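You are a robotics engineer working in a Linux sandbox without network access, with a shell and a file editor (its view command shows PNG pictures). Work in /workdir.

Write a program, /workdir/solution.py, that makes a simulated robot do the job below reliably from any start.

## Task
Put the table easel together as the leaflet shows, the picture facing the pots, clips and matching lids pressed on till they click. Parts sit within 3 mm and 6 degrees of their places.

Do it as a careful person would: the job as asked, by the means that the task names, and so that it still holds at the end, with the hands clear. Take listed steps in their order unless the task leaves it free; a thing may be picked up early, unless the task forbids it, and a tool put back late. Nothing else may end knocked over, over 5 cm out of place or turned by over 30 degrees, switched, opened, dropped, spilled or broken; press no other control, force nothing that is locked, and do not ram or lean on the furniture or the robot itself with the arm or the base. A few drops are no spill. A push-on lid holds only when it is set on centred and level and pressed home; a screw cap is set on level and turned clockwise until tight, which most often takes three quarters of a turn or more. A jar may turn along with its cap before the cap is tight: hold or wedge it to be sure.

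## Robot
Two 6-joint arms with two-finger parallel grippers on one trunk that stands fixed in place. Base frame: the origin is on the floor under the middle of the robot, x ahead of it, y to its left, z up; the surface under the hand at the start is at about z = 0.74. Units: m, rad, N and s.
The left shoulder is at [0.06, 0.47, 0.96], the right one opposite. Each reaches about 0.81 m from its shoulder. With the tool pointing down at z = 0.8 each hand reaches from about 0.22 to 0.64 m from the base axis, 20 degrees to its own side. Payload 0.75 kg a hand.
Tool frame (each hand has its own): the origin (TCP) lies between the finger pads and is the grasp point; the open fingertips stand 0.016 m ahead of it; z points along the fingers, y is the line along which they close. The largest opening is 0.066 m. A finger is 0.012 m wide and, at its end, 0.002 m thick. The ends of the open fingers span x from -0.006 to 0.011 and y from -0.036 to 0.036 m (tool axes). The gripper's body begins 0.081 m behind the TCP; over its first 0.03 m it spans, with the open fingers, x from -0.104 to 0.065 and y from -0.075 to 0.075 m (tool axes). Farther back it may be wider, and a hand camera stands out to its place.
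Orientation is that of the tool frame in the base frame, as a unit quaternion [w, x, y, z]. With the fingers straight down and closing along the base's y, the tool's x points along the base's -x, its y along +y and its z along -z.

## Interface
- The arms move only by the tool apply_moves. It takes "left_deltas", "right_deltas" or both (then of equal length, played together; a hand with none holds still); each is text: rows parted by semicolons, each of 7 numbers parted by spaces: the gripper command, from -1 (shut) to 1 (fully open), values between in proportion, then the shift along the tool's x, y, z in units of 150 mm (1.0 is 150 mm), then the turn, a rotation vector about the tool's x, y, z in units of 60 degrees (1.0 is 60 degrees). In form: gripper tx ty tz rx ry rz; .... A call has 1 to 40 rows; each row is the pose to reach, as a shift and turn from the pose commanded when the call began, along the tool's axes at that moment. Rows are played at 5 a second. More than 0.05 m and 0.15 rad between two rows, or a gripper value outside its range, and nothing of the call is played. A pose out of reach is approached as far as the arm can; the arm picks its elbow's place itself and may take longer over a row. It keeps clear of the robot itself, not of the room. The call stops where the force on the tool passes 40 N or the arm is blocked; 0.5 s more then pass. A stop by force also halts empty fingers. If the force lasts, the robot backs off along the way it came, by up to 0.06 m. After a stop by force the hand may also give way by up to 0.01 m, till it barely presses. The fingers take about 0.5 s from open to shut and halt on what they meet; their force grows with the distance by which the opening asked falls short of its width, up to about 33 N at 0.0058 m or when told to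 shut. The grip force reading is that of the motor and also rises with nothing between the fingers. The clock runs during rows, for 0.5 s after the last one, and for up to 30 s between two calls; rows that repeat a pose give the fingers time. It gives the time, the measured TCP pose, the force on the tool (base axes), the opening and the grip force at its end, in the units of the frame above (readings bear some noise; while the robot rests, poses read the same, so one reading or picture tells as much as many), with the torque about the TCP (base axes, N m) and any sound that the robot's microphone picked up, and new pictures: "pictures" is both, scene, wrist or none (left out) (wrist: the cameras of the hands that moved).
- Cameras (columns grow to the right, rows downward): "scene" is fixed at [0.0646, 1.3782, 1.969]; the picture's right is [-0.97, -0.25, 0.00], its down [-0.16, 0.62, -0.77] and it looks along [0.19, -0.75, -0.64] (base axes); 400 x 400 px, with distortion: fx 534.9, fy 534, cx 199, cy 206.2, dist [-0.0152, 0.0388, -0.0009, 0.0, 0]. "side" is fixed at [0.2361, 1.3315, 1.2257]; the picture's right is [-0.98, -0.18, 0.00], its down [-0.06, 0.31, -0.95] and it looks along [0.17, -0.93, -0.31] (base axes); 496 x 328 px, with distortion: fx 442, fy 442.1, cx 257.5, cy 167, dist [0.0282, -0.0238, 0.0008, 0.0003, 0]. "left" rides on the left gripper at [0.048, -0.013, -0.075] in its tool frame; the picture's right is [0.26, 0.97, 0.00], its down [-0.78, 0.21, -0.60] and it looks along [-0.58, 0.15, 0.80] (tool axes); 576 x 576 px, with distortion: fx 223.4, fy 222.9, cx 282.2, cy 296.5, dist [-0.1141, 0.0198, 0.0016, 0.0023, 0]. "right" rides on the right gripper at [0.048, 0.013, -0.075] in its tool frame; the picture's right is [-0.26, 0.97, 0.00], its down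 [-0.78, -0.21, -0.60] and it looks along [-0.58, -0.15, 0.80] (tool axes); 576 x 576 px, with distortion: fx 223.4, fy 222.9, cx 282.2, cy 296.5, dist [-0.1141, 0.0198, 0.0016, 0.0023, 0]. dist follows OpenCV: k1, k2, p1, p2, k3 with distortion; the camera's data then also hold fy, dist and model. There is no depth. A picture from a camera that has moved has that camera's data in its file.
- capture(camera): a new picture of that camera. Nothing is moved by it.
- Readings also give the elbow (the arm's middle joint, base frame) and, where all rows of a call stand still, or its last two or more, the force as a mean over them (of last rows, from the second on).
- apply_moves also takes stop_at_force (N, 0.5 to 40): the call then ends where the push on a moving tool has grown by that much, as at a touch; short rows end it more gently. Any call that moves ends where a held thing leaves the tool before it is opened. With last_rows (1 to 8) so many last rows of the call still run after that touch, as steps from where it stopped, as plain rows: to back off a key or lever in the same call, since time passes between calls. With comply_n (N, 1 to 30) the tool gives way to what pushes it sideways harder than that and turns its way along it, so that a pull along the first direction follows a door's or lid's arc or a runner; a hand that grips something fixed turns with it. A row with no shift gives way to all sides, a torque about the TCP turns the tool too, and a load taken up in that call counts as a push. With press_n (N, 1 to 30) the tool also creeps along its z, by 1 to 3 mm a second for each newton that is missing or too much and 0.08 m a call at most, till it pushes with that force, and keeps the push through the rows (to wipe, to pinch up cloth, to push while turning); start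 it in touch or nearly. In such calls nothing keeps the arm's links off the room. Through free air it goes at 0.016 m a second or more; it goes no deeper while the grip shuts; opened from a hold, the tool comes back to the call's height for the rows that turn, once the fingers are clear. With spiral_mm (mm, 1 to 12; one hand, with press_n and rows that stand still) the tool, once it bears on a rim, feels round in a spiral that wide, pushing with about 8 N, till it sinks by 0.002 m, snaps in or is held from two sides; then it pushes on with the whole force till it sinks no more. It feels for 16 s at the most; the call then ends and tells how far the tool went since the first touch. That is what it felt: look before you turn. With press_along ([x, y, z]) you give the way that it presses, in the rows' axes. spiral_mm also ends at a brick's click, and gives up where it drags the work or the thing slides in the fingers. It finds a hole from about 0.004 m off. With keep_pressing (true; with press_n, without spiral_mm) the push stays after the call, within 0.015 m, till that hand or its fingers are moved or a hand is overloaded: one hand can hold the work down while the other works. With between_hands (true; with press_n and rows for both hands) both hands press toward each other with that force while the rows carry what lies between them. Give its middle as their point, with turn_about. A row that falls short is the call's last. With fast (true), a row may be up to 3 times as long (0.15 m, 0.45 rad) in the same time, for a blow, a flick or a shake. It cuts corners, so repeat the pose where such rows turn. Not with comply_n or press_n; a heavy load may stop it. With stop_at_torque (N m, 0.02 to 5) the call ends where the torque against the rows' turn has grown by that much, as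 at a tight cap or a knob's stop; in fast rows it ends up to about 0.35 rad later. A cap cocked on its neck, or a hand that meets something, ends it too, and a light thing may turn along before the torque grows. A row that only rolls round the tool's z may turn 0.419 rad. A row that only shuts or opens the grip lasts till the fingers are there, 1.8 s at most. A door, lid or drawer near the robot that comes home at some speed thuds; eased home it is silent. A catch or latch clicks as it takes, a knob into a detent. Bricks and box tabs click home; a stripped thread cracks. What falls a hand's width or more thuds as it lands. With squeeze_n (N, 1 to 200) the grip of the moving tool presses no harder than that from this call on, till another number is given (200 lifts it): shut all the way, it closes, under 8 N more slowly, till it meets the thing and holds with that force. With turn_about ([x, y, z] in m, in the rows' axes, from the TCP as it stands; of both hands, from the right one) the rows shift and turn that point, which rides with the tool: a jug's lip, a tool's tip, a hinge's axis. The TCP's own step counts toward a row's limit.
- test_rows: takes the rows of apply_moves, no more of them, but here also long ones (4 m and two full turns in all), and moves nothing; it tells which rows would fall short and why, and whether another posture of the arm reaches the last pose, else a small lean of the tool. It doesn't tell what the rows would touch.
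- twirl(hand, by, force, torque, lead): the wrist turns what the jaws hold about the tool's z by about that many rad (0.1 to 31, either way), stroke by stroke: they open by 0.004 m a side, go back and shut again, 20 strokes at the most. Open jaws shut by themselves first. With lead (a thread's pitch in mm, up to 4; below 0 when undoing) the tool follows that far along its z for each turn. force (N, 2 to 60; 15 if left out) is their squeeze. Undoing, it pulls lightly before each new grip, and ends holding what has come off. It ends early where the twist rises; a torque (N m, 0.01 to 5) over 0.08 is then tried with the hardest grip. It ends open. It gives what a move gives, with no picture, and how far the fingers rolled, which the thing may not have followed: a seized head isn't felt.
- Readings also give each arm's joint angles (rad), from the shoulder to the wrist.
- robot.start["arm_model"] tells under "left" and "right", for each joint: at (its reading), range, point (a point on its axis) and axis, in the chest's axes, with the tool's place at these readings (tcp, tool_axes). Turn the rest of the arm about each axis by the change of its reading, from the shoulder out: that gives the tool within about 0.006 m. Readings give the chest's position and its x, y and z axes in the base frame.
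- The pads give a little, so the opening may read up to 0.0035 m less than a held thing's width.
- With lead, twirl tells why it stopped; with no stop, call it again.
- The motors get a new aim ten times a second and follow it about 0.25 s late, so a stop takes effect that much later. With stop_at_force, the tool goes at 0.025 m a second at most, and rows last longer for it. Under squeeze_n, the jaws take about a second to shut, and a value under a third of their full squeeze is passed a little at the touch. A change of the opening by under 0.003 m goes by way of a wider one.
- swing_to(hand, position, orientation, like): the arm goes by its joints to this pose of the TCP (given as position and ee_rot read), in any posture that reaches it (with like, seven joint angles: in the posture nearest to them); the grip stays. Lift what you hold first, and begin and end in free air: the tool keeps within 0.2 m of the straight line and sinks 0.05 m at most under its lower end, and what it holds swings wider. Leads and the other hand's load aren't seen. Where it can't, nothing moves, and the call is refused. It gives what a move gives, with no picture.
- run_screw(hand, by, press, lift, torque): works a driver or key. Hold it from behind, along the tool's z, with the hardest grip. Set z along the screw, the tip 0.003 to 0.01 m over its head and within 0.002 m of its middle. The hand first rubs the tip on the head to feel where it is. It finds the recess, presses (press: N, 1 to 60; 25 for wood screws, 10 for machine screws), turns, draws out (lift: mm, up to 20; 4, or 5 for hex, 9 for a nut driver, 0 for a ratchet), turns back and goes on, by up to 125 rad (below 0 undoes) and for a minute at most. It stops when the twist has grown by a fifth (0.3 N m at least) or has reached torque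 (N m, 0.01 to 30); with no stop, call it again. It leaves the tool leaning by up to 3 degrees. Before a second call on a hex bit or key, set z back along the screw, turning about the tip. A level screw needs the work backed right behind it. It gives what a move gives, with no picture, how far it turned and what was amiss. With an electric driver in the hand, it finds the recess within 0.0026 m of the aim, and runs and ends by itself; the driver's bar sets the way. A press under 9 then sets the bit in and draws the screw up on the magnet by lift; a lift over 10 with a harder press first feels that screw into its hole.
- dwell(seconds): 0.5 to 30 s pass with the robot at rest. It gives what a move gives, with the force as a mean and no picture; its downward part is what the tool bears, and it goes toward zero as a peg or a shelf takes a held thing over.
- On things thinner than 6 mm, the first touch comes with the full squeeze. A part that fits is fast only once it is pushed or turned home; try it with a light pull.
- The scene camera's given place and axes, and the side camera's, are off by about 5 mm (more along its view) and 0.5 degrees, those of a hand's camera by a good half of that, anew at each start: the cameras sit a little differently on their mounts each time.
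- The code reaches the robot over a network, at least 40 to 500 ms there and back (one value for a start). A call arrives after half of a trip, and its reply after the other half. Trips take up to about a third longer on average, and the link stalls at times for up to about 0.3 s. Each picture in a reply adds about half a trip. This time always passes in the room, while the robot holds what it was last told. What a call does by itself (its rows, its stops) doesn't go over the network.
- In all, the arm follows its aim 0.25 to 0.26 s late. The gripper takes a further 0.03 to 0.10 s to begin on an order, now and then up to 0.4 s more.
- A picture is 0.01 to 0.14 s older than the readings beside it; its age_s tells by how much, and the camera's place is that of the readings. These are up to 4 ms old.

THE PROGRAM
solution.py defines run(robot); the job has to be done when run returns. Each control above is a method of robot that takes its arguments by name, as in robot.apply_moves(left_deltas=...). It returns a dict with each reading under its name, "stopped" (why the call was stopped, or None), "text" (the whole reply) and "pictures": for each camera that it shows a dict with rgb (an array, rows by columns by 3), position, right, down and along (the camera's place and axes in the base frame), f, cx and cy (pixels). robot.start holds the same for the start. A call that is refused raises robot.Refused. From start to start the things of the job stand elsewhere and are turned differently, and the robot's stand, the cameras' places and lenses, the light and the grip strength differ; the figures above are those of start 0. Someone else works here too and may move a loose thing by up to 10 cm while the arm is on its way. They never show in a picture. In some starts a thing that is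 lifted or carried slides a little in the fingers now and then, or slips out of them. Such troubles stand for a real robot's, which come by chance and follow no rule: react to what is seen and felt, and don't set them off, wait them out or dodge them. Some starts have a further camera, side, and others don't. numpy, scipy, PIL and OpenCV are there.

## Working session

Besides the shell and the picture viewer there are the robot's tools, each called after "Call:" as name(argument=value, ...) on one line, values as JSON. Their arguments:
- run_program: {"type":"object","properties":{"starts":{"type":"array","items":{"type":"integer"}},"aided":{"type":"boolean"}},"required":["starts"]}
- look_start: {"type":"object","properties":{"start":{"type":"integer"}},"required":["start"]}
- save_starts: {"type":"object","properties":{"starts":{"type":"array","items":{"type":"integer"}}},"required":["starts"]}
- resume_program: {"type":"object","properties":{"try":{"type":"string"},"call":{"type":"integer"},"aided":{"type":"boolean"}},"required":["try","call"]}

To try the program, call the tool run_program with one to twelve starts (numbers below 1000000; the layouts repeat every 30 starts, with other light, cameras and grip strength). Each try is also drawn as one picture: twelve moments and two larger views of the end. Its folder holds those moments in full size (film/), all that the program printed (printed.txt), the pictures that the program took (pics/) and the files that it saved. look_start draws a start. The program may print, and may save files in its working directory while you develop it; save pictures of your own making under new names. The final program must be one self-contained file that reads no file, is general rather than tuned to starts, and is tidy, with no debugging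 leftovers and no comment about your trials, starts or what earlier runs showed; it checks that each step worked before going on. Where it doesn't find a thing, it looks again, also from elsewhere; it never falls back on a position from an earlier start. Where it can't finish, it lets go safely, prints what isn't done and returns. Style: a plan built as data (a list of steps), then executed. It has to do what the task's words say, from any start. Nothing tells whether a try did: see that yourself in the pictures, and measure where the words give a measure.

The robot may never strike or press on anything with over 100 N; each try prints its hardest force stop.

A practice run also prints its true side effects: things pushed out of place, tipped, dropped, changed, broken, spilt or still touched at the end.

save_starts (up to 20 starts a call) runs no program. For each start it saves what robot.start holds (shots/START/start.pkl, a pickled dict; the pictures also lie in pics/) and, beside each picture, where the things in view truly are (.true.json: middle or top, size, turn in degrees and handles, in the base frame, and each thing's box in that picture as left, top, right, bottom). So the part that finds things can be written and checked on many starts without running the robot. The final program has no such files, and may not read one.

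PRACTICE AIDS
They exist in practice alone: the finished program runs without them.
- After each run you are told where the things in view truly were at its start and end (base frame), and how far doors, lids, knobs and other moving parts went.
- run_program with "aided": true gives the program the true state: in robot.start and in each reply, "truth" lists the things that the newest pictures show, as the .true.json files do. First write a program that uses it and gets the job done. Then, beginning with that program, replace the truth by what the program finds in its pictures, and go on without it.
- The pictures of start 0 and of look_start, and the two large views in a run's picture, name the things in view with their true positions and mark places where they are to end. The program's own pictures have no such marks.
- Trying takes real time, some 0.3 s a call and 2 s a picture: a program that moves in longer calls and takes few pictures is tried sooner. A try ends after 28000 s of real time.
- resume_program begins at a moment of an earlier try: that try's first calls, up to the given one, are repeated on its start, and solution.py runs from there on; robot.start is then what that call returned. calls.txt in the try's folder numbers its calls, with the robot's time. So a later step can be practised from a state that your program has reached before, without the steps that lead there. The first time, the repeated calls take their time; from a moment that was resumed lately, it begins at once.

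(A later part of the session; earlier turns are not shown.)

```bash
cd /workdir && cat src/i_scene.py src/j_plan.py
```

```text
# ---------------------------------------------------------------- knowing where things are

SWEEP = [((0.55, -0.42, 1.04), 10, 20, 0), ((0.52, -0.22, 1.0), 100, 25, -30), ((0.5, -0.16, 1.06), 10, 25, 0),
         ((0.42, -0.05, 1.0), 45, 25, 75), ((0.33, -0.08, 1.06), 10, 5, 0), ((0.3, -0.06, 0.99), 10, 38, -70),
         ((0.36, -0.24, 0.99), 60, 40, 10), ((0.33, -0.45, 1.06), 0, 5, 0)]
UNSEEN = [box(200, 1100, -800, 800, 0, 915), box(690, 1100, -500, 500, 0, 1005)]
INVENTORY = [[LEAFLET, SIDE, SIDE], [BLOCK, PICTURE], [RAIL, RAIL, REST, *POTS.values(), *LIDS.values(), CLIP, CLIP]]
FIXTURES = (LEAFLET, BLOCK, REST)


class Scene(Room):
    """The room as the hand cameras show it."""

    def look(self, arm):
        return arm.look(arm.partner)

    def blockers(self, *without):
        return blockers_of(thing for thing in self.things if thing not in without)

    def overview(self, arm, number):
        place, heading, lean, roll = SWEEP[number]
        return arm.solve(aimed(np.multiply(place, [1, -arm.side, 1]), -arm.side * heading, lean, -arm.side * roll))

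    def park(self, arm):
        if not arm.load and abs(arm.q - self.overview(arm, -1)).max() > 0.1:
            self.travel(arm, self.overview(arm, -1))

    def sweep(self):
        """Pictures of the whole table from both hands, which end parked."""
        views = []
        self.park(self.arms[1])
        for arm in self.arms:
            arm.opening = arm.opening if arm.load else OPEN
            for q in [self.overview(arm, number) for number in range(len(SWEEP)) if not arm.load]:
                if self.space(arm, q[None], self.solids(), OPEN)[0] > MARGIN and self.visit(arm, [q]):
                    views.append(self.look(arm))
        return views

    def peer(self, place, size=0.04, toward=Z * 1.5):
        """Brings a free hand to where it has a good view of a place, from a side chosen partly by chance. Returns its arm, if it did."""
        side = unit(RANDOM.normal(size=3) * [1, 1, 0] + toward)
        arm = max(self.arms, key=lambda arm: arm.side * place[1] + RANDOM.normal() * 0.06 - bool(arm.load))
        self.park(arm.partner)
        arm.opening = OPEN
        points = place + np.insert(circle(0, 0, size, 8), 2, 0.02, axis=1)
        if self.visit(arm, self.viewpoints(arm, points, size + np.array([0.17, 0.24, 0.33]), liking=lambda sight: sight @ side)):
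            return arm

    def glance(self, places, size=0.04):
        arms = (self.peer(place, size) for place in places)
        return [self.look(arm) for arm in arms if arm]

    def survey(self):
        """Calibrates the arms and finds everything."""
        self.unknown = UNSEEN
        for arm in self.arms:
            arm.swing(self.overview(arm, -1))
        views = self.sweep()
        for arm in self.arms:
            own = [view for view in views if view.arm is arm]
            arm.find_camera(own)
            arm.find_blue(own)
        for _ in range(3):
            if self.calibrate([view.arm.place(view) for view in views]):
                break
            views += self.glance([(x, y, TABLE) for x in (0.4, 0.55) for y in (-0.12, 0, 0.12)])
        else:
            raise Trouble('the base was not found')
        self.table = Evidence(views).table()
        self.read_rings(views)
        self.take_stock(views)

    def calibrate(self, views):
        """Finds the base, and fits both arms to how their pictures show it. False if too few do."""
        def sightings(T, sd):
            found = [Sighting(view, BASE, match([view], [(BASE, T)], sd) @ T, sd) for view in views]
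            return [sighting.weigh(spread(0.7, 0.12)) for sighting in found if sighting.quality > 0.78 and sighting.count > 60]

        def misfits(x):
            calibration = dict(zip(self.arms, x.reshape(-1)[6:].reshape(2, -1)))
            return [seen.misfit(seen.view.arm.camera(seen.view.q, calibration[seen.view.arm]), nudge(T, x[0])) for seen in good]

        for _, guess in Evidence(views, area=Evidence(views).table()).guesses(BASE)[:3]:
            good, T = max([(sightings(T, spread([25, 25, 12], 3.5)), T) for T in ways_round(BASE, guess)], key=lambda found: len(found[0]))
            if min(sum(seen.view.arm is arm for seen in good) for arm in self.arms) >= 3:
                for again in (True, False):
                    x = adjust(np.r_[spread([50, 50, 0.01], [0.01, 0.01, 10]), CALIBRATION_SPREAD, CALIBRATION_SPREAD].reshape(-1, 6), misfits)
                    T = nudge(T, x[0])
                    for arm, calibration in zip(self.arms, x[1:].reshape(2, -1)):
                        arm.calibration = calibration
                    views = [view.arm.place(view) for view in views]
                    good = sightings(T, spread(3, 0.6)) if again else good
                self.base = Thing(BASE, T)
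                self.things = [self.base]
                return True
        return False

    def read_rings(self, views):
        """Which colour the ring round each well has."""
        ring = lambda x: np.insert(circle(x, -67.5, 25), 2, 20, axis=1) * MM
        agreement = lambda order: sum(painted(views, colour, self.base.T, ring(x), Z) for colour, x in zip(order, WELLS))
        self.wells = dict(zip(max(itertools.permutations(PAINTS), key=agreement), WELLS))

    def confirm(self, thing, views, sd):
        """Whether the pictures show a thing about where it is thought to be; if so, its pose is brought up to date."""
        blockers = self.blockers(thing)
        views = clearest(views, thing.kind, thing.T, blockers)
        T, quality, _ = locate(views, thing.kind, thing.T, sd, blockers) if views else (thing.T, 0, 0)
        if quality > 0.55:
            thing.T = slot_turned(views, T, blockers, 2.5) if thing.kind is CLIP and thing.carrier is None else T
        return quality > 0.55

    def gone(self, thing, views):
        """Whether the pictures show a thing's place well, but not the thing."""
        views = [view for view in views if len(view.outline(thing.kind.shape, thing.T, self.blockers(thing))[0]) > 40]
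        return bool(views) and not self.confirm(thing, views, spread(4, 2))

    def take_stock(self, views, lost=()):
        """Checks the loose things against the pictures and searches for those that are missing, if need be from elsewhere."""
        lost = [*lost, *[thing for thing in self.things if thing.carrier is None and thing is not self.base and self.gone(thing, views)]]
        self.things = [thing for thing in self.things if thing not in lost]
        for attempt in range(4):
            if attempt:
                views = views[-16:] + self.glance(self.hiding_places(views, lost))
            missing = []
            for kinds in INVENTORY:
                evidence = Evidence(views, self.things, self.table)
                for number, kind in enumerate(kinds):
                    if len(self.all(kind)) <= kinds[:number].count(kind):
                        found = evidence.find(kind)
                        (self.things if found else missing).append(found or kind)
            if not set(missing) - set(FIXTURES if attempt else ()):
                break
            self.unknown = UNSEEN if set(missing) & {LEAFLET, SIDE, PICTURE} else self.unknown
        self.things += [thing for thing in lost if thing.kind in FIXTURES and thing.kind in missing]
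        self.unknown = []
        self.ground(views)

    def search(self, lost):
        """Looks for a thing, beginning round where it was last seen, and keeping clear of where it may be."""
        riders = [thing for thing in self.things if thing.carrier is lost]
        place, radius = lost.middle * [1, 1, 0] + Z * TABLE, lost.kind.shape.radius
        height = 0.2 if riders else 0.02 + lost.kind.shape.high[2]
        self.unknown = [(pose(place), Z * height, radius + 0.1)]
        views = self.glance([place] * 3, radius)
        if lost is not self.base:
            return self.take_stock(views, [lost])
        found = Evidence(views, [thing for thing in self.things if thing not in [lost, *riders]], self.table).find(BASE, riders)
        lost.T = level(found.T) if found else lost.T
        self.unknown = []
        self.take_stock(views)

    def ground(self, views):
        """Fits once more, as standing on the table, the boards that nothing else bears."""
        for thing in self.all(SIDE, RAIL, PICTURE):
            T, middle = thing.T, np.r_[thing.middle[:2], TABLE + 0.005]
            if thing.carrier is None and min(distances(middle, bearer.boxes()[0]) for bearer in self.all(BASE, BLOCK, REST)) > 0.02:
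                thing.T = shifted(T, Z * (TABLE - apply(T, thing.kind.skin)[:, 2].min()))
                if not self.confirm(thing, views, spread([7, 7, 0.5], 1)):
                    thing.T = T

    def hiding_places(self, views, lost, count=5):
        """Where things were lost, and where the pictures show the least of the bare table."""
        gaps = cv2.blur((1 - Evidence(views, self.things, self.table).of('blue', 0)) * self.table, (9, 9))
        for thing in self.things:
            gaps[distances(GRID + Z * 0.005, thing.boxes()[0]) < 0.012] = 0
        gaps *= np.min([norm(GRID - arm.shoulder, axis=2) for arm in self.arms], 0) < 0.76
        places = [thing.middle * [1, 1, 0] + Z * TABLE for thing in lost[:2]]
        while len(places) < count:
            places.append(GRID.reshape(-1, 3)[(gaps * RANDOM.uniform(0.5, 1, gaps.shape)).argmax()])
            gaps[norm(GRID - places[-1], axis=2) < 0.08] = 0
        return sorted(places, key=lambda place: place[1])


# ---------------------------------------------------------------- the leaflet's steps

@dataclass(eq=False)
class Step:
    """One part to be fitted. Poses are in the base's frame, points in the part's."""
    name: str
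    kind: Kind
    place: np.ndarray  # where the part ends
    depth: float  # how far it goes in, along its own z
    joints: list  # the points at which it meets what bears it (mm)
    force: float  # the most that it takes to press it home (N)
    on: tuple = ()  # the steps whose parts bear it; the base if none
    entry: np.ndarray = None  # where it is set down, if it then settles into its place by itself
    righting: float = 0  # the share of the way from its entry to its place that it is guided as it goes in, lest it wedge
    hook: float = 0  # if it has no chamfer to guide it: where along its x the edge lies that is slid in first
    clicks: bool = False
    part: Thing = None  # once it is in
    done: bool = False

    def __post_init__(self):
        self.entry = self.place if self.entry is None else self.entry
        self.joints = np.array(self.joints) * MM
        self.failed_holds, self.refits = [], 0

    def home(self):
        """The place, turned the same way round as the part."""
        homes = self.place @ self.kind.symmetries
        return homes[apart(homes, self.part.relative)[1].argmin()]

    def error(self):
        """The twist from the part's place to where it is."""
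        return twist_to(self.home(), self.part.relative) * [1, 1, 1, 1, 1, not self.kind.round]

    def within(self, distance, angle):
        """Whether the part's middle is within so many mm and degrees of its place."""
        error = self.error()
        middle = np.cross(error[3:], self.place[:3, :3] @ self.kind.shape.middle) + error[:3]
        return norm(middle) < distance * MM and norm(error[3:]) < angle * DEG

    def undo(self):
        """Counts the part as loose again, and returns it."""
        part, self.part, self.done = self.part, None, False
        part.ride(None)
        return part

    def righted(self, height):
        """The twist that the entry is given when the part is at a height over it."""
        return self.righting * np.clip((self.depth + 0.009 - height) / 0.012, 0, 1) * twist_to(self.entry, self.place)

    def sways(self):
        """How far to either side the part may be slid and tilted while it is hooked in."""
        return [pose((0.005 * sign, 0, self.depth), Y * sign * 9 * DEG) for sign in (-1, 1) if self.hook]

    def give(self):
        """The motion by which the place follows the one part that bears it."""
        return nudge(self.on[0].place, self.on[0].error()) @ inv(self.on[0].place) if len(self.on) == 1 else np.eye(4)


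def at(x, y, z, lean=0):
    return pose(np.array([x, y, z]) * MM, -X * lean * DEG)


def leaflet_steps(wells):
    """The plan, for wells whose rings have these colours."""
    sides = [Step(f'{hand} side', SIDE, at(x, 28.9, 7), 0.013, [(0, -13, 0), (0, 40, 0)], 6, hook=0.0045)
             for hand, x in (('left', -90), ('right', 90))]
    ends = [(-90, 0, 0), (90, 0, 0)]
    rails = [Step('top rail', RAIL, at(0, 59.35, 137.8), 0.022, ends, 5, on=sides),
             Step('lower rail', RAIL, at(0, -13.65, 21.7), 0.021, ends, 0, on=sides, entry=at(0, -12, 23, -7), righting=0.4)]
    picture = Step('picture', PICTURE, at(0, -0.6, 44.6, 15), 0.012, ends, 0, on=sides, entry=at(0, -1.8, 44.2, 7))
    clips = [Step(f'{hand} clip', CLIP, picture.place @ at(x, 0, 127), 0.021, [(-15, 0, 0), (15, 0, 0)], 20, on=[picture], clicks=True)
             for hand, x in (('left', -60.15), ('right', 60.15))]
    pots = [Step(f'{colour} pot', POTS[colour], at(x, -67.5, 6), 0.014, [(0, 0, 0)], 0, hook=0.019) for colour, x in wells.items()]
    lids = [Step(f'{colour} lid', LIDS[colour], pot.place @ at(0, 0, 36.3), 0.008, [(0, 0, 0)], 20, on=[pot], hook=-0.0185, clicks=True)
            for colour, pot in zip(wells, pots)]
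    return [*sides, *rails, picture, *clips, *pots, *lids]


def way_out(thing):
    """How a thing is lifted clear of whatever it stands in."""
    return Z * (0.04 if thing.kind in (SIDE, PICTURE, RAIL) else 0.03)


def way_in(step, T):
    """From a part's place to where it hovers."""
    return T[:3, 2] * (step.depth + HOVER)


HOVER = 0.016


# ---------------------------------------------------------------- where the base should stand

class Sites:
    """Poses of the base on a lattice, with the ways between them and how well each suits the steps to come."""

    def __init__(self, scene, steps):
        self.scene, self.steps, base = scene, [step for step in steps if step.part is None], scene.base.T
        near = lambda here, low, high: here + 0.02 * np.arange(min(0, int((low - here) / 0.02)), max(0, int((high - here) / 0.02)) + 1)
        x, y, turn = np.meshgrid(near(base[0, 3], 0.3, 0.66), near(base[1, 3], -0.22, 0.22), np.arange(36) * 10 * DEG, indexing='ij')
        self.shape = x.shape
        self.poses = pose(np.c_[x.ravel(), y.ravel(), np.full(x.size, TABLE)], np.outer(turn + yaw_of(base), Z))
        self.here = np.argmin(np.add(*apart(self.poses, base)))
        self.loose = [thing for thing in scene.things if thing.carrier is None and thing.kind not in (BASE, SIDE, PICTURE, *FIXTURES)
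                      and thing not in scene.stubborn]
        gaps = np.array([self.gap(thing) for thing in self.loose]).reshape(-1, x.size)
        self.crowded = gaps < np.minimum(0.012, gaps[:, [self.here]] - MM)
        fixed = [self.gap(thing) for thing in scene.things if thing.carrier is None and thing not in [scene.base, *self.loose]]
        corners = apply(self.poses, np.insert(rectangle(-110, 110, -85, 85), 2, 0, axis=1) * MM)
        self.room = np.where(scene.on_table(corners).all(1), np.min(fixed, 0, initial=0.05), -1)
        self.costs, self.previous = self.ways()

    def gap(self, thing):
        points = apply(thing.T, thing.kind.skin if thing.kind is not LEAFLET else thing.kind.skin[thing.kind.skin[:, 2] < 0.1])
        points = np.unique(np.round(points * [1, 1, 0] / 0.004), axis=0) * 0.004 + Z * (TABLE + 0.01)
        return np.concatenate([distances(apply(inv(poses), points), (BASE.boxes[0][0], BASE.boxes[0][1] + Z, 0)).min(1)
                               for poses in np.array_split(self.poses, 12)])

    def spare_reach(self, arm, tools):
        """For each pose of the base, by how much the arm reaches the handiest of some tool poses in the base's frame."""
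        wrists = np.unique(np.round(apply(tools, -Z[None] * HAND).reshape(-1, 3) / 0.012), axis=0) * 0.012
        return REACH - cdist(apply(inv(self.poses), arm.shoulder[None])[:, 0], wrists).min(1, initial=9)

    def ways(self):
        """What it costs to slide the base to each pose, in moves, and from where it comes."""
        grips = BASE.grips[BASE.fitting | all(thing.carrier is not self.scene.base for thing in self.scene.things)]
        held = np.max([self.spare_reach(arm, grips) for arm in self.scene.arms if not arm.load], 0) > 0.02
        usable = (self.room > min(0.012, self.room[self.here] - MM)) & held
        usable[self.here] = True
        number, crowded, edges = np.arange(len(self.poses)).reshape(self.shape), self.crowded, []
        for move in set(itertools.product((-1, 0, 1), repeat=3)) - {(0, 0, 0)}:
            inner = tuple(slice(max(0, -step), size - max(0, step)) for step, size in zip(move[:2], self.shape))
            start, end = number[inner].ravel(), np.roll(number, np.negative(move), (0, 1, 2))[inner].ravel()
            start, end = start[usable[start] & usable[end]], end[usable[start] & usable[end]]
            cost = norm(np.multiply(move, (0.04, 0.04, 0.05))) * (1 + 2 * np.exp(-self.room[end] / 0.015))
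            edges.append((cost + 0.5 * (crowded[:, end] & ~crowded[:, start]).sum(0) + 0.5 * (start == self.here), start, end))
        cost, start, end = (np.concatenate(column) for column in zip(*edges))
        return dijkstra(csr_matrix((cost, (start, end)), (number.size,) * 2), indices=self.here, return_predecessors=True)

    def built(self, base, count):
        """The solids of the easel, standing at a pose, when so many of the steps to come are done."""
        done = [(thing.kind, thing.relative) for thing in self.scene.things if thing.carrier is self.scene.base]
        parts = [(BASE, np.eye(4)), *done, *[(step.kind, step.place) for step in self.steps[:count]]]
        return [solid for kind, T in parts for solid in Thing(kind, base @ T).boxes()]

    def best(self):
        """The way, as poses, to where the base suits the steps best for the least trouble, and the things that lie in it."""
        scene, costs = self.scene, self.costs.copy()
        fixtures = [TABLE_TOP, *TRUNK, *[solid for thing in scene.all(*FIXTURES) for solid in thing.boxes()]]
        takes = {(arm, kind): np.any([scene.holds(arm, kind, thing.T, way_out(thing), fixtures, kind.fitting).max(0) > 0
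                                      for thing in scene.all(kind) if thing.carrier is None], 0)
                 for arm in scene.arms for kind in {step.kind for step in self.steps}}
        for count, step in enumerate(self.steps):
            kind = step.kind
            tools = (step.entry @ kind.symmetries[::1 + kind.round])[:, None] @ kind.grips[kind.fitting]
            hands = hand_balls(np.broadcast_to(kind.widths[kind.fitting] + 2 * PLAY, tools.shape[:2]).ravel())
            solids = self.built(np.eye(4), count) + [box(-900, 900, -900, 900, -99, 0)]
            roomy = clearance(apply(tools.reshape(-1, 4, 4), hands[..., :3]), hands[0, :, 3], solids).reshape(tools.shape[:2]) > 0.004
            tools = shifted(tools, way_in(step, step.entry))
            strain = lambda arm, grips: 3 * np.exp(np.minimum(-self.spare_reach(arm, tools[roomy & grips]) / 0.012, 5))
            detour = 4 if kind in (SIDE, PICTURE) else 0.8
            costs += np.min([[strain(arm, takes[arm, kind]), strain(arm, True) + detour] for arm in scene.arms], (0, 1))
        for thing in scene.stubborn & set(scene.things):
            toward = min((arm.shoulder - thing.middle for arm in scene.arms), key=norm)
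            reaching = thing.middle + np.outer(np.linspace(0, 0.4, 6), toward)
            costs += 8 * (cdist(self.poses[:, :2, 3], reaching[:, :2]).min(1) < 0.2) * (thing.carrier is None)
        tried = []
        for _ in range(8):
            site = costs.argmin()
            if costs[site] == np.inf:
                break
            penalty = self.awkwardness(self.poses[site], takes)
            tried.append((costs[site] + penalty, site))
            costs[np.add(*np.multiply(apart(self.poses, self.poses[site]), [[1], [0.12]])) < 0.03] = np.inf
            if min(tried)[0] < costs.min() + 0.2:
                break
        way = [min(tried)[1]]
        self.total = min(tried)[0], len(tried)  # DEV
        while way[0] != self.here:
            way.insert(0, self.previous[way[0]])
        return self.poses[way], [thing for thing, crowded in zip(self.loose, self.crowded)
                                 if crowded[way].any() or self.cut_off(thing, self.poses[way[-1]])]

    def around(self, count, *without):
        """The solids of what still stands on the table at a step, apart from the easel."""
        kinds = [*FIXTURES, *[step.kind for step in self.steps[count:]]]
        things = [thing for thing in self.scene.all(*kinds) if thing.carrier is None and thing not in without]
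        return [TABLE_TOP, *TRUNK, *[solid for thing in things for solid in thing.boxes()]]

    def cut_off(self, thing, base):
        """Whether the easel, built at a pose, will be in the way of taking a thing when its turn has come."""
        count = max(count * (step.kind is thing.kind) for count, step in enumerate(self.steps))
        merit = lambda solids: max(self.scene.holds(arm, thing.kind, thing.T, way_out(thing), solids, askew=True).max() for arm in self.scene.arms)
        if norm(thing.middle - base[:3, 3]) > 0.4:
            return False
        least = merit(self.around(count, thing) + self.built(base, count))
        return least < 0.003 and least < 0.7 * merit(self.around(count, thing))

    def awkwardness(self, base, takes):
        """What a close look at the arms' postures and at what stands around adds to a pose's cost."""
        scene, total = self.scene, 0
        for count, step in enumerate(self.steps):
            if not step.kind.round:
                solids = self.built(base, count) + self.around(count + 1, *self.loose)
                T = base @ step.entry
                merits = {arm: scene.holds(arm, step.kind, T, way_in(step, T), solids, step.kind.fitting).max(0) for arm in scene.arms}
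                direct = max(merits[arm][takes[arm, step.kind]].max(initial=-1) for arm in scene.arms)
                anyhow = max(merits[arm].max() for arm in scene.arms)
                total += 20 if anyhow <= 0 else (4 if step.kind in (SIDE, PICTURE) else 0.5) if direct <= 0 else np.exp(-direct / 0.002)
        return total
```

```bash
cd /workdir && cat src/k_hand.py src/k_insert.py src/k_relay.py
```

```text
# ---------------------------------------------------------------- taking and leaving things

IN_HAND = spread([2.5, 0.5, 2.5], [1, 3, 1])  # how unsure a held thing's pose is, about the pinch and in the tool's axes


class Lost(Trouble):
    """A thing is not where it was thought to be."""

    def __init__(self, thing, how):
        super().__init__(f'the {thing.kind.name} {how}')
        self.thing = thing


class Hands(Scene):
    """Taking things, seeing how they lie in the hand, and setting them down."""

    def approach(self, arm, T, short=0):
        """Brings the tool to a pose, or to so far short of it; the other arm makes way if it has to."""
        arm.trim = np.eye(4)
        (ease, goal), other = arm.ease(T), arm.partner
        if ease < -0.01:
            raise Trouble(f'the {arm.name} arm does not reach that far')
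        crowded = not other.load and self.space(arm, arm.between(arm.q, goal), []).min() < 0.035
        nodes = None if crowded else self.route(arm, goal)
        if nodes is None and not other.load:
            self.park(other)
        self.travel(arm, goal, nodes, short)

    def grasp(self, arm, thing, number, variant=0):
        """Takes hold of a thing by one of its kind's grips, looking at it on the way."""
        kind = thing.kind
        grip, width = kind.variants[variant] @ kind.grips[number], kind.widths[number]
        arm.opening = min(width + kind.gapes[variant], OPEN)
        self.approach(arm, thing.T @ grip @ pose(-Z * BACK))
        standoff = arm.T
        try:
            for back, sd in ((BACK / 2, spread(5, 2.5)), (0, spread(2, 1))):
                planned = thing.T @ grip
                if not self.confirm(thing, [self.look(arm)], sd):
                    raise Lost(thing, 'is not in its place')
                if np.greater(apart(planned, thing.T @ grip), (0.012, 30 * DEG)).any():
                    raise Trouble(f'the {kind.name} has shifted')
                arm.close_in(thing.T @ grip @ pose(-Z * back), 0.012)
            arm.fingers(0)
            print('  width', arm.width)  # DEV
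            if not -0.0045 < arm.width - width < 0.003:
                arm.fingers(max(arm.width, width) + 2 * PLAY)
                raise Lost(thing, 'is not between the fingers')
        except Trouble:
            arm.line(standoff, 0.015)
            raise
        at_pinch = pose(-PINCH) @ inv(arm.T) @ thing.T @ grip @ pose(PINCH)
        thing.carrier, arm.load, arm.grip = arm, thing, number
        between_pads = nudge(np.eye(4), twist_to(np.eye(4), at_pinch) * [1, 0, 1, 0, 1, 0])
        thing.relative = pose(PINCH) @ between_pads @ pose(-PINCH) @ inv(kind.grips[number])

    def check_grip(self, arm):
        thing = arm.load
        if thing and arm.width < thing.kind.widths[arm.grip] - 0.004:
            thing.ride(None)
            arm.load = None
            raise Lost(thing, 'has slipped out')

    def inspect(self, arm):
        """Sees how the held thing lies between the fingers."""
        self.check_grip(arm)
        thing, view, fits = arm.load, self.look(arm), []
        for slack in (1, 3, 6):
            T = match([view], [(thing.kind, thing.T)], IN_HAND * slack ** np.array([1, 0, 1, 0.4, 1, 0.4]), (), arm.T @ pose(PINCH)) @ thing.T
            fits.append(Sighting(view, thing.kind, T, spread(0.5, 0.5)))
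            if fits[-1].quality > 0.75:
                break
        best = max(fits, key=lambda sighting: sighting.quality)
        if best.quality > 0.55:
            thing.T = best.T

    def lift(self, arm, by):
        arm.line(shifted(arm.T, by), 0.012)
        self.check_grip(arm)

    def carry(self, arm, T):
        """Brings the held thing to a pose, allowing for how it has shifted in the hand on the way."""
        self.approach(arm, T @ inv(arm.load.relative), 0.05)
        self.inspect(arm)
        self.approach(arm, T @ inv(arm.load.relative))
        self.check_grip(arm)

    def set_down(self, arm, T):
        """Sets the held thing on the table."""
        thing = arm.load
        self.carry(arm, shifted(T, way_out(thing)))
        arm.close_in(shifted(T, Z * 0.012) @ inv(thing.relative))
        arm.press(shifted(T, np.outer([0.007, 0.003, 0, -0.003], Z)) @ inv(thing.relative), -Z, [0, 0.5, 1, 2])
        self.release(arm)
        thing.T = T
        if not self.confirm(thing, [self.look(arm)], spread(5, 3)):
            raise Lost(thing, 'is not where it was set down')

    def hand_over(self, arm, T, number, variant):
        """Holds the thing out at a pose, for the other hand to take by a grip."""
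        self.carry(arm, T)
        self.grasp(arm.partner, arm.load, number, variant)
        self.open_hand(arm)

    def release(self, arm, carrier=None):
        arm.load.ride(carrier)
        self.open_hand(arm)

    def open_hand(self, arm):
        """Opens the fingers and draws the hand back along them."""
        thing, arm.load = arm.load, None
        arm.fingers(thing.kind.widths[arm.grip] + 2 * PLAY)
        arm.line(arm.T @ pose(-Z * BACK), 0.015)

    def compare(self, views, bearers=(), sd=spread(3, 1)):
        """Fits the base, some parts on it, what the hands hold and the arms' trims to pictures of one moment.

        Returns how well each thing fitted, from 0 to 1."""
        fixed, held = [self.base, *bearers], [view.arm.load for view in views if view.arm.load]
        sight = lambda view, thing, T, sd: (thing, Sighting(view, thing.kind, T, sd, self.blockers(thing)))
        seen = []
        for view in views:
            motion = match([view], [(thing.kind, thing.T) for thing in fixed], sd, self.blockers(*fixed))
            seen += [sight(view, thing, motion @ thing.T, spread(1.5, 1)) for thing in fixed]
        self.reconcile(views, seen, [self.base], sd)
        before = {thing: thing.relative for thing in [*bearers, *held]}
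        for thing in [*bearers, *held]:
            pivot, slack = (thing.carrier.T @ pose(PINCH), IN_HAND) if thing in held else (thing.T, SEATED)
            thing.T = match(views, [(thing.kind, thing.T)], slack, self.blockers(thing), pivot) @ thing.T
        seen = [sight(view, thing, thing.T, spread(1, 0.7)) for view in views for thing in [*fixed, *held]]
        self.reconcile(views, seen, [*fixed, *held], sd / 3)
        quality = {thing: np.average([0] + [s.quality for t, s in seen if t is thing], weights=[3] + [s.count for t, s in seen if t is thing])
                   for thing in [*fixed, *held]}
        for thing, relative in before.items():
            thing.relative = thing.relative if quality[thing] > 0.45 else relative
        return quality

    def reconcile(self, views, seen, things, sd):
        """Moves the things and trims the arms so that they agree with the sightings."""
        arms = list({view.arm: None for view in views})
        seen = [(thing, sighting.weigh(spread(0.15, 0.05))) for thing, sighting in seen if sighting.quality > 0.45]
        pivots = [arm.T for arm in arms] + [t.carrier.T @ pose(PINCH) if t.carrier in self.arms else t.T for t in things]
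        spreads = [spread(1.5, 0.4)] * len(arms)
        spreads += [sd * [1, 1, 0.01, 0.01, 0.01, 1] if t is self.base else IN_HAND if t.carrier in self.arms else SEATED for t in things]
        cameras, poses = {view: view.T for view in views}, {thing: thing.T for thing in self.things}

        def motions(x):
            own = dict(zip([*arms, *things], np.array(pivots) @ pose(x[:, :3], x[:, 3:]) @ inv(np.array(pivots))))
            return lambda body: own.get(getattr(body, 'carrier', None), np.eye(4)) @ own.get(body, np.eye(4))

        def misfits(x):
            moved = motions(x)
            return [sighting.misfit(moved(sighting.view.arm) @ cameras[sighting.view], moved(thing) @ poses[thing]) for thing, sighting in seen]

        moved = motions(adjust(spreads, misfits))
        for arm in arms:
            arm.trim = moved(arm) @ arm.trim
        for thing in things:
            thing.T = moved(thing) @ poses[thing]
        for view in views:
            view.arm.place(view)


SEATED = spread(1, 1.5)


# ---------------------------------------------------------------- setting a part in

HOOKING = [(3, -5, 5, 0), (0, -5, 5, 1.5), (0, -3, 5, 2.5), (0, -1, 5, 2.5), (0, 1, 5, 2.5), (0, 3, 5, 2.5), (0, 5, 5, 2.5), (0, 6.5, 5, 2.5),
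           (-2, 5.5, 4.5, 3), (-4, 3.5, 3, 3), (-6, 1.5, 1.5, 3), (-8, 0, 0, 3)]
LOWERING = [(1, 0, 0, 0), (-1, 0, 0, 0), (-3, 0, 0, 0), (-5, 0, 0, 0), (-7, 0, 0, 0.5), (-8, 0, 0, 1)]
# Rows of: height over the rim (mm), slide (mm), tilt (degrees) and push (N).


class Insertion:
    """One hand sets the part that it holds into its place, while the other hand's camera watches."""

    def __init__(self, job, arm, step, entry):
        self.job, self.arm, self.observer, self.step, self.entry = job, arm, arm.partner, step, entry
        self.part, self.bearers, self.turn, self.give = arm.load, [bearer.part for bearer in step.on], np.eye(4), step.give()
        self.rows = HOOKING if step.hook else LOWERING

    @property
    def target(self):
        return self.job.base.T @ self.give @ self.entry

    def tool(self, height, slide=0, tilt=0):
        """The tool's pose with the part at a height over its place, slid (mm) and tilted (degrees) about its hooking edge."""
        edge = self.turn @ pose(X * self.step.hook)
        motion = edge @ pose((slide * MM, 0, height)) @ spin(Y, np.sign(self.step.hook) * tilt * DEG) @ inv(edge)
        return self.job.base.T @ self.give @ nudge(self.entry, self.step.righted(height)) @ motion @ inv(self.part.relative)

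    def miss(self):
        """From where the part's joints belong to where they are."""
        return apply(inv(self.target) @ self.part.T, self.step.joints) - self.step.joints

    def height(self):
        return self.miss()[:, 2].max()

    def say(self, label, quality={}):  # DEV
        print('    %-6s' % label, (self.miss() / MM).round(1).tolist(), (twist_to(np.eye(4), inv(self.target) @ self.part.T)[3:] / DEG).round(1), self.arm.force, np.round(list(quality.values()), 2))  # DEV

    def look(self):
        job = self.job
        for sd in (spread(3, 1), spread(8, 2.5)):
            job.check_grip(self.arm)
            quality = job.compare([job.look(self.arm), job.look(self.observer)], self.bearers, sd)
            self.say('look', quality)  # DEV
            if max(quality[thing] for thing in [job.base, *self.bearers]) > 0.6 and quality[self.part] > 0.45:
                return
            job.inspect(self.arm)
        raise Lost(job.base, f'or the {self.step.name} cannot be made out')

    def watch(self):
        """Brings the other hand's camera to where it shows the joints from another side than this hand's does."""
        joints = apply(self.target, self.step.joints + Z * (self.step.depth + 0.004))
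        own = unit(self.arm.camera(self.arm.q)[:3, 3] - joints.mean(0))
        points = (joints[:, None] + RANDOM.normal(size=(12, 3)).clip(-1, 1) * [0.015, 0.015, 0.004]).reshape(-1, 3)
        ranges = np.array([0.13, 0.17, 0.22, 0.28]) + norm(np.ptp(joints, axis=0)) / 4
        self.observer.opening = OPEN
        self.job.visit(self.observer, self.job.viewpoints(self.observer, points, ranges, [self.part], lambda sight: -0.6 * abs(sight @ own)))

    def press(self, poses, forces):
        return self.arm.press(poses, -self.target[:3, 2], forces)

    def enter(self):
        """Lowers the part from where it hovers until it is some way in. False if it has landed on the rim."""
        arm, depth = self.arm, self.step.depth
        self.look()
        self.give = self.step.give()
        arm.line(self.tool(depth + 0.014, *self.rows[0][1:3]), 0.008)
        self.say('line')  # DEV
        arm.drift = np.zeros(6)
        for height in (0.0095, 0.005):
            arm.close_in(self.tool(depth + height, *self.rows[0][1:3]))
            self.say('close')  # DEV
        self.press([self.tool(depth + height * MM, slide, tilt) for height, slide, tilt, _ in self.rows], [row[3] for row in self.rows])
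        self.say('in')  # DEV
        if self.step.clicks and arm.clicks:
            return True
        self.look()
        return self.height() < depth - 0.0025

    def seat(self):
        """Lowers the part the rest of the way and presses, ever harder, until it is home. False if it does not get there.

        A part that is well in is left to sink the rest by its own weight, since pulling it out might lift what bears it."""
        arm, step = self.arm, self.step
        for last in (step.clicks, True):
            heights = np.linspace(self.height(), 0, int(max(self.height(), 0) / 0.003) + 2)
            self.press([self.tool(height) for height in heights], np.linspace(0, 2, len(heights)))
            self.say('down')  # DEV
            for force in range(5, step.force + 1, 5):
                if arm.clicks if step.clicks else self.height() < 0.001:
                    break
                self.press([self.tool(0)] * 3, [force - 2, force, force])
                self.say('push%d' % force)  # DEV
            if last or self.height() < 0.0035:
                return arm.clicks if step.clicks else self.height() < 0.45 * step.depth
            self.look()

    def leave(self):
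        """Eases off and leaves the part centred."""
        job, arm, step = self.job, self.arm, self.step
        self.give[0, 3] *= step.kind.round
        for _ in range(3):
            self.press([self.tool(self.miss()[:, 2].mean())], [0])
            self.say('ease')  # DEV
            if step.kind not in (PICTURE, CLIP) or abs(self.miss()[0, 0]) < MM:
                break
        job.release(arm, job.base)
        step.part, self.part.relative = self.part, step.place @ inv(nudge(step.entry, step.righted(0))) @ self.part.relative

    def run(self):
        job, arm, step = self.job, self.arm, self.step
        job.carry(arm, self.tool(step.depth + HOVER) @ self.part.relative)
        self.watch()
        job.ck('hover')  # DEV
        arm.clicks = 0
        for _ in range(4):
            if self.enter() and self.seat():
                return self.leave()
            job.lift(arm, self.target[:3, 2] * (step.depth + HOVER - self.height()))
            self.turn = self.turn @ spin(Z, np.pi)
        step.failed_holds.append((arm, arm.grip))
        raise Trouble(f'the {step.name} does not go in')


# ---------------------------------------------------------------- choosing arm and grip

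OUTLINE = np.array([(3, 0, 5, 10), (2, 0, -20, 24), (0, 0, -52, 36), (0, -48, -92, 32), (0, 48, -92, 32), (0, 0, -110, 42), (0, 0, -160, 42),
                    (50, 0, -93, 28), (-82, 0, -113, 32)]) * MM  # a few balls round the gripper


@dataclass(eq=False)
class Station:
    """A pose at which a thing is taken or left, with what each hold costs there and under which variant."""
    T: np.ndarray
    costs: np.ndarray
    variants: np.ndarray
    aloft: bool = False


class Relay:
    """Finds the cheapest chain of holds that brings a thing to a goal. A hold is an arm with one of the kind's grips.

    From one hold to the next, the thing is set on the table or handed over in the air."""

    def __init__(self, hands, kind, whim=0):
        self.hands, self.kind = hands, kind
        self.holds = list(itertools.product(hands.arms, range(len(kind.grips))))
        pinches = apply(kind.grips, PINCH[None])[:, 0] - kind.shape.middle
        effort = 12 * norm(pinches[:, :2], axis=1) + 6 * pinches[:, 2] + 0.6 * kind.grips[:, 2, 2]
        self.efforts = 1 + np.tile(effort - effort.min(), 2) + whim * RANDOM.random(len(self.holds))

    def station(self, solids, T, rise, aloft=False, **needs):
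        merits = np.hstack([self.hands.holds(arm, self.kind, T, rise, solids, **needs) for arm in self.hands.arms])
        in_slot = self.kind is RAIL and T[2, 3] > TABLE + 0.008  # where tilting it would lever at the slot
        tilts = np.arccos(self.kind.variants[:len(merits), 2, 2].clip(-1, 1)) * (5 if in_slot else 1)
        costs = np.where(merits > 0, 1.5 * np.exp(-merits.clip(0) / 0.004) + 2 * np.exp(-merits.clip(0) / 0.0008), np.inf) + 5 * tilts[:, None]
        if self.kind.round:  # it is carried upright, so forearm and wrist should have little to roll
            q = np.hstack([arm.solve((T @ self.kind.symmetries)[:, None] @ self.kind.grips) for arm in self.hands.arms])
            now = [arm.q * (arm.load is not None and arm.grip == grip) for arm, grip in self.holds]
            costs += (q - now) ** 2 @ [0, 0, 0, 0.2, 0, 0.1]
        return Station(T, costs.min(0), costs.argmin(0), aloft)

    def start(self, thing):
        if thing.carrier is None:
            return self.station(self.hands.solids(thing), thing.T, way_out(thing), askew=True)
        held = np.array([hold == (thing.carrier, thing.carrier.grip) for hold in self.holds])
        return Station(thing.T, np.where(held, 0, np.inf), held * 0)

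    def on_table(self, thing, count, shun=()):
        """Stations at free places, drawn by chance."""
        poses = pose(RANDOM.uniform((0.22, -0.55, TABLE), (0.64, 0.55, TABLE), (1500, 3)), np.outer(RANDOM.uniform(0, 2 * np.pi, 1500), Z))
        points, solids = apply(poses, self.kind.skin), [*self.hands.solids(thing), *shun]
        room = clearance(points, 0, solids[1:], 0.045)
        merits = room - 0.06 * apart(poses, thing.T)[0] + 0.03 * RANDOM.random(len(poses))
        usable = np.flatnonzero((room > 0.015) & self.hands.on_table(points).all(1))
        return [self.station(solids, poses[k], way_out(thing)) for k in usable[np.argsort(-merits[usable])[:count]]]

    def in_air(self, thing, count):
        poses = pose(RANDOM.uniform((0.3, -0.1, 0.95), (0.5, 0.1, 1.15), (count, 3)), Rotation.random(count, RANDOM).as_rotvec())
        poses = poses @ pose(-self.kind.shape.middle)
        solids = self.hands.solids(thing)
        return [self.station(solids, T, Z * 0, aloft=True) for T in poses[clearance(apply(poses, self.kind.skin), 0, solids) > 0.03]]

    def clash(self, station, first, second):
        """Which of these holds cannot be had at once: those of one arm, and those whose hands would meet."""
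        kind, count = self.kind, len(self.kind.grips)
        centres = [apply(kind.variants[station.variants[holds]] @ kind.grips[holds % count], OUTLINE[:, :3]) for holds in (first, second)]
        gaps = norm(centres[0][:, None, :, None] - centres[1][:, None], axis=-1) - OUTLINE[:, 3] - OUTLINE[:, 3:]
        return (gaps.min((2, 3)) < 0.025) | (first[:, None] // count == second // count)

    def chain(self, start, goals, stations):
        """The cost of the best chain, its first hold, and the station to which that leads with the hold that follows."""
        costs = np.array([goal.costs for goal in goals]) + self.efforts
        costs, sequels = costs.min(0), [(goals[k], None) for k in costs.argmin(0)]
        for _ in range(3):
            remaining = costs.copy()
            for station in stations:
                first, second = np.flatnonzero(station.costs < np.inf), np.flatnonzero(station.costs + remaining < np.inf)
                if len(second):
                    onward = np.tile((station.costs + remaining)[second], (len(first), 1))
                    if station.aloft:
                        onward = np.where(self.clash(station, first, second), np.inf, onward + 1)
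                    for hold, cost, then in zip(first, (station.costs + self.efforts)[first] + onward.min(1), second[onward.argmin(1)]):
                        if cost < costs[hold]:
                            costs[hold], sequels[hold] = cost, (station, then)
        hold = (start.costs + costs).argmin()
        return (start.costs + costs)[hold], hold, *sequels[hold]

    def plan(self, things, goals):
        """The first leg of the best way for one of the things to one of the goals."""
        starts, stations = [self.start(thing) for thing in things], [[] for _ in things]
        for patience in (3.5, 5, 6.5, 8, 10, np.inf):
            chains = [self.chain(start, goals, own) for start, own in zip(starts, stations)]
            best = np.argmin([cost - 3 * (start.T[2, 2] < 0.5) for start, (cost, *_) in zip(starts, chains)])
            cost, hold, station, then = chains[best]
            if cost < patience:
                T = station.T @ self.kind.symmetries[station.variants[hold]]
                taker = (self.holds[then][1], abs(station.variants[then] - station.variants[hold])) if station.aloft else None
                return Leg(things[best], *self.holds[hold], starts[best].variants[hold], T, then is None, taker)
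            for thing, start, own in zip(things, starts, stations):
                if start.costs.min() < np.inf and min(goal.costs.min() for goal in goals) < np.inf:
                    own += self.on_table(thing, 12) if self.kind not in (SIDE, PICTURE) else []
                    own += self.in_air(thing, 20) if self.kind in (SIDE, PICTURE, RAIL) and patience > 4 else []
        raise Stuck(things[RANDOM.integers(len(things))])


class Stuck(Trouble):
    """As things stand, there is no way to move a thing."""

    def __init__(self, thing):
        super().__init__(f'no hand can bring the {thing.kind.name} there')
        self.thing = thing


@dataclass
class Leg:
    """One carry: the thing, the hold and variant by which it is taken, and the pose to which it is brought."""
    thing: Thing
    arm: Arm
    grip: int
    variant: int
    T: np.ndarray
    last: bool
    taker: tuple  # the grip and variant by which the other hand takes the thing over, if it does
```

```bash
cd /workdir && cat src/l_job.py
```

```text
# ---------------------------------------------------------------- the job

def between_poses(poses, count):
    """A smooth way along some poses."""
    track = np.c_[poses[:, :2, 3], np.unwrap(yaw_of(poses))]
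    fine = np.array([np.interp(np.linspace(0, len(poses) - 1, count), np.arange(len(poses)), column) for column in track.T]).T
    mirrored = np.vstack([2 * fine[0] - fine[:0:-1], fine, 2 * fine[-1] - fine[-2::-1]])
    x, y, yaw = gaussian_filter1d(mirrored, 0.7 * count / len(poses), axis=0)[count - 1:2 * count - 1].T
    return pose(np.c_[x, y, np.full(count, TABLE)], np.outer(yaw, Z))


class Job(Hands):
    """Carries the plan out."""

    def __init__(self, robot):
        super().__init__(robot)
        self.stubborn, self.setbacks = set(), 0

    @property
    def troubles(self):
        """All that can go wrong; a ValueError comes of a fit or a search that has nothing to work on."""
        return Trouble, self.robot.Refused, ValueError

    def slide_base(self, way):
        """Pinches the base and slides it as far along a way as one grip allows."""
        riders = [thing for thing in self.things if thing.carrier is self.base]
        way, options = between_poses(way, 2 * len(way) - 1), []
        solids = [self.solids(self.base, *riders) + [solid for thing in riders for solid in thing.boxes(T @ thing.relative)] for T in way]
        for arm in [arm for arm in self.arms if not arm.load]:
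            worst = np.minimum.accumulate([self.holds(arm, BASE, T, Z * 0, around)[0] for T, around in zip(way, solids)])
            counts = (worst > 0.002).sum(0)
            worth = counts * np.where(BASE.fitting, 1, 0.4) + np.where(worst > 0.002, worst, 1).min(0) * 100 - 3 * BASE.grips[:, 2, 2]
            number = np.where(counts > 1, worth, -9).argmax()
            options.append((worth[number] * (counts[number] > 1), arm.side, arm, number, counts[number]))
        _, _, arm, number, count = max(options)
        if count < 2:
            raise Trouble('no hand can slide the base')
        print('  slide', arm.name, BASE.fitting[number], count, 'of', len(way))  # DEV
        self.park(arm.partner)
        self.grasp(arm, self.base, number)
        arm.follow(arm.solve(way[1:count] @ inv(self.base.relative)))
        self.release(arm)
        self.base.T = level(self.base.T)
        if self.compare([self.look(arm)], sd=spread(8, 5))[self.base] < 0.6:
            raise Lost(self.base, 'is not where it was slid to')

    def place_base(self, steps):
        """Slides the base to where the arms can do the steps, first clearing its way."""
        for _ in range(10):
            sites = Sites(self, steps)
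            way, obstacles = sites.best()
            print('  base', self.base.T[:2, 3].round(2), round(yaw_of(self.base.T) / DEG), '->', way[-1][:2, 3].round(2), round(yaw_of(way[-1]) / DEG), [t.kind.name for t in obstacles])  # DEV
            for thing in obstacles:
                self.put_aside(thing, [solid for T in way for solid in self.base.boxes(T)] + sites.built(way[-1], len(steps)))
            if not set(obstacles) & self.stubborn:
                if len(way) == 1:
                    return
                self.slide_base(way)

    def put_aside(self, thing, shun):
        """Sets a thing down elsewhere, clear of some solids; if that can't be done, it counts as stubborn."""
        relay = Relay(self, thing.kind)
        try:
            for _ in range(3):
                leg = relay.plan([thing], relay.on_table(thing, 30, shun) or [relay.start(thing)])
                self.carry_out(leg)
                if leg.last:
                    return self.set_down(leg.arm, leg.T)
        except Stuck:
            self.stubborn.add(thing)

    def carry_out(self, leg):
        """Takes the thing and, unless this is the last leg, brings it to its station."""
        print('  leg', leg.thing.kind.name, leg.thing.T[:3, 3].round(2), leg.arm.name, (apply(leg.thing.kind.grips[leg.grip], PINCH[None])[0] / MM).round(), 'lean %.0f' % (np.arccos(-leg.thing.kind.grips[leg.grip][2, 2]) / DEG), 'variant', leg.variant, leg.T[:3, 3].round(2), leg.last, leg.taker)  # DEV
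        if not leg.arm.load:
            self.grasp(leg.arm, leg.thing, leg.grip, leg.variant)
            self.lift(leg.arm, way_out(leg.thing))
        if leg.taker:
            self.hand_over(leg.arm, leg.T, *leg.taker)
        elif not leg.last:
            self.set_down(leg.arm, leg.T)

    def fit(self, step):
        """Brings a part to its place, over as many legs as it takes."""
        for _ in range(5):
            relay, T = Relay(self, step.kind, 0.5 * self.setbacks), self.base.T @ step.give() @ step.entry
            loose = [thing for thing in self.all(step.kind) if thing.carrier is None]
            over_base = [thing for thing in loose if distances(np.r_[thing.middle[:2], TABLE], self.base.boxes()[0]) < 0.001]
            things = [arm.load for arm in self.arms if arm.load] or over_base or loose
            if not things:
                raise Lost(Thing(step.kind, T), 'is nowhere to be seen')
            goal = relay.station(self.solids(*things), T, way_in(step, T), sways=step.sways())
            goal.costs += np.where(np.tile(step.kind.fitting, 2), [3 * step.failed_holds.count(hold) for hold in relay.holds], np.inf)
            leg = relay.plan(things, [goal])
            self.carry_out(leg)
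            if leg.last:
                return Insertion(self, leg.arm, step, step.entry @ inv(T) @ leg.T).run()
        raise Trouble(f'the {step.name} does not get to its place')

    def verify(self, step):
        """Measures how a step's part has come to lie, if need be from elsewhere, and notes whether that is its place."""
        part, parts = step.part, [other.part for other in [*step.on, step]]
        for attempt in range(3):
            if attempt:
                self.peer(part.middle, part.kind.shape.radius / 2)
            views, fits = [self.look(arm) for arm in self.arms], []
            for part.relative in (step.home(), part.relative):
                fits.append((self.compare(views, parts)[part], len(fits), part.relative))
                if fits[-1][0] > 0.85:
                    break
            quality, _, part.relative = max(fits)
            print('    left', *[(other.error() / spread(1, 1)).round(1) for other in [*step.on, step]], [round(fit[0], 2) for fit in fits])  # DEV
            step.done = quality > 0.55 and (step.within(5, 10) if step.clicks else step.within(2.7, 5.8))
            if step.done:
                return
        if quality < 0.55:
            raise Lost(step.undo(), 'is not in its place')

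    def do(self, step):
        """Fits a part. If it is off its place it is fitted anew, but a small error is not chased for ever."""
        print(step.name)  # DEV
        if step.part is None:
            self.fit(step)
        self.verify(step)
        if not step.done and not (step.refits > 1 and step.within(5, 10)):
            step.refits += 1
            step.undo()
            raise Trouble(f'the {step.name} is not quite in its place')
        self.ck(step.name)  # DEV

    def push_back(self, step):
        """With shut fingers, pushes the foot of the picture back until it lies against the sides, if a hand can get at it."""
        spot = self.base.T @ step.place @ at(0, -3, 32)
        turns = np.array(list(itertools.product(range(-50, 51, 25), range(100, 141, 10), range(0, 360, 30)))) * DEG
        tools = spot @ spin(Z, turns[:, 0]) @ spin(X, -turns[:, 1]) @ spin(Z, turns[:, 2]) @ pose(-PINCH - Z * 0.0065)
        way, options = spot[:3, 1], []
        for arm in self.arms:
            ease, q = arm.ease(np.array([shifted(tools, -way * 0.02), tools]))
            space = np.minimum(self.space(arm, q[0], self.solids(), 0), self.space(arm, q[1], self.solids(step.part), 0))
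            merits = np.minimum(np.minimum(ease.min(0), 0.02), space) + 0.005 * tools[:, :3, 2] @ way
            options.append((merits.max(), arm.side, arm, tools[merits.argmax()]))
        merit, _, arm, tool = max(options)
        print('  push', arm.name, merit, tool[:3, 2] @ way)  # DEV
        if merit < 0.008:
            return
        arm.opening, tool = 0, inv(self.base.T) @ tool
        self.approach(arm, shifted(self.base.T @ tool, -way * 0.02))
        if self.compare([self.look(arm)], [side.part for side in step.on])[self.base] < 0.6:
            raise Lost(self.base, 'cannot be made out')
        arm.press(shifted(self.base.T @ tool, np.outer(np.arange(-16, 3, 2) * MM, way)), way, np.linspace(-4, 2, 10).clip(0))
        print('  pushed', (inv(self.base.T @ tool) @ arm.T)[:3, 3] @ tool[:3, :3].T / MM)  # DEV
        arm.line(shifted(self.base.T @ tool, -way * 0.025))
        arm.opening, step.part.relative = OPEN, shifted(step.place, X * step.error()[0])

    def centre(self, step):
        """Pinches the picture and slides it sideways to its place. False if no hand can get at it."""
        merits = np.array([self.holds(arm, PICTURE, step.part.T, Z * 0, self.solids(step.part))[0] for arm in self.arms])
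        side, number = np.unravel_index((merits - 0.02 * abs(PICTURE.grips[:, 0, 3]) - (merits <= 0)).argmax(), merits.shape)
        if merits[side, number] <= 0:
            return False
        arm, centred = self.arms[side], shifted(step.part.relative, -X * step.error()[0])
        try:
            self.grasp(arm, step.part, number)
            insertion = Insertion(self, arm, step, centred)
            insertion.look()
            insertion.leave()
        except Lost as lost:
            raise Trouble(lost) from lost  # it has not been lifted, so there is no need to search for it
        finally:
            if arm.load:
                self.release(arm, self.base)
            step.part.carrier, step.part.relative = self.base, step.place
        return True

    def face(self, step, steps):
        """Measures from the front how the picture lies, and takes the clips to have moved with it."""
        part = step.part
        for _ in range(3):
            arm = self.peer(part.middle, 0.1, -5 * part.T[:3, 1])
            if arm:
                views, bearers = [self.look(arm)], [side.part for side in step.on]
                self.compare(views, bearers)
                part.T = match(views, [(PICTURE, part.T)], spread([8, 1, 0.5], 0.5), self.blockers(part), part.T) @ part.T
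                for clip in [other for other in steps if step in other.on]:
                    clip.part.relative = clip.give() @ clip.home()
                quality = self.compare(views, [*bearers, part])[part]
                print('    face', round(quality, 2), (step.error() / spread(1, 1)).round(1))  # DEV
                if quality > 0.7:
                    return step.error()
        raise Trouble(f'the {step.name} cannot be made out')

    def look_over(self, steps):
        """Sets the picture right if later steps have shifted it, and sees that every part is still in its place."""
        picture = next(step for step in steps if step.kind is PICTURE)
        for attempt in range(4):
            sideways, back, _, tilt = self.face(picture, steps)[:4]
            foot = (back + 0.115 * tilt) / 2  # it rests on the sides 0.115 m up, so both tell where its foot is
            moved = abs(sideways) > 2 * MM and self.centre(picture)
            if attempt and not moved and foot > -2 * MM:
                break
            self.push_back(picture)
        unseen = [step for step in steps if step.kind not in POTS.values()]
        for _ in range(4):
            if unseen and self.peer(np.mean([step.part.middle for step in unseen], 0), 0.1):
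                quality = self.compare([self.look(arm) for arm in self.arms], [step.part for step in unseen])
                print('    over', *[f'{step.name} {quality[step.part]:.2f} {(step.error()[:3] / MM).round(1)}' for step in unseen], sep='\n      ')  # DEV
                unseen = [step for step in unseen if quality[step.part] < 0.5 or not step.within(3, 6)]
        for step in unseen:
            step.done = False

    def recover(self, trouble, steps):
        """Gets the hands clear after something went wrong, and finds out again where things are if need be."""
        try:
            for arm in self.arms:
                self.check_grip(arm)
        except Lost as lost:
            print(lost)
            trouble = lost
        for arm in self.arms:
            self.back_off(arm)
        if isinstance(trouble, Lost):
            self.search(trouble.thing)
        elif isinstance(trouble, Stuck):
            self.make_room(trouble.thing, steps)
        elif self.setbacks % 3 == 1:
            self.take_stock(self.sweep())

    def make_room(self, thing, steps):
        """By turns: takes a closer look at a thing that no hand can move, moves the easel, and clears its neighbour away."""
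        neighbours = [other for other in self.all(RAIL, CLIP, *POTS.values(), *LIDS.values()) if other.carrier is None and other is not thing]
        gaps = [clearance(apply(thing.T, thing.kind.skin)[None], 0, other.boxes(), 0.08)[0] for other in neighbours]
        if self.setbacks % 3 == 0 and thing.carrier is None:
            self.search(thing)
        elif self.setbacks % 3 == 2 and thing.carrier is None and min(gaps, default=1) < 0.08:
            self.put_aside(neighbours[np.argmin(gaps)], [(pose(thing.middle), Z * 0.01, thing.kind.shape.radius + 0.08)])
        else:
            self.place_base(steps)

    def attempt(self, task, subject, steps):
        """Does a task, again and again until it has worked. False if it never does."""
        for self.setbacks in range(9):
            try:
                task(subject)
                return True
            except self.troubles as trouble:
                print(trouble)
                isinstance(trouble, ValueError) and print('END', __import__('traceback').format_exc()[-300:])  # DEV
                self.ck('trouble')  # DEV
                try:
                    self.recover(trouble, steps)
                except self.troubles as more:
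                    print(more)
                self.unknown = []
        return False

    def work(self, steps):
        """Places the base, does the steps in their order and looks the easel over; it stops at a task that can't be done."""
        tasks = [(self.place_base, steps), *[(self.do, step) for step in steps], (self.look_over, steps)]
        return all(self.attempt(task, subject, steps) for task, subject in tasks)

    def prepare(self):
        """Finds everything and returns the plan, or None."""
        for _ in range(3):
            try:
                self.survey()
                return leaflet_steps(self.wells)
            except self.troubles as trouble:
                print(trouble)

    def let_go(self):
        """Sets down whatever is still held and takes the hands away."""
        for arm in self.arms * 2:
            try:
                if arm.load:
                    relay = Relay(self, arm.load.kind)
                    leg = relay.plan([arm.load], relay.on_table(arm.load, 40))
                    self.set_down(arm, leg.T)
                self.park(arm)
            except self.troubles as trouble:
                print(trouble)


def run(robot):
    job = Job(robot)
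    steps = job.prepare()
    if steps is None:
        print('Nothing is done: the parts could not be made out.')
        return
    finished = job.work(steps)
    job.let_go()
    left = [step.name for step in steps if not step.done] + ['the last check'] * (not finished)
    print('Not done: ' + ', '.join(left) if left else 'The easel is put together.')
```

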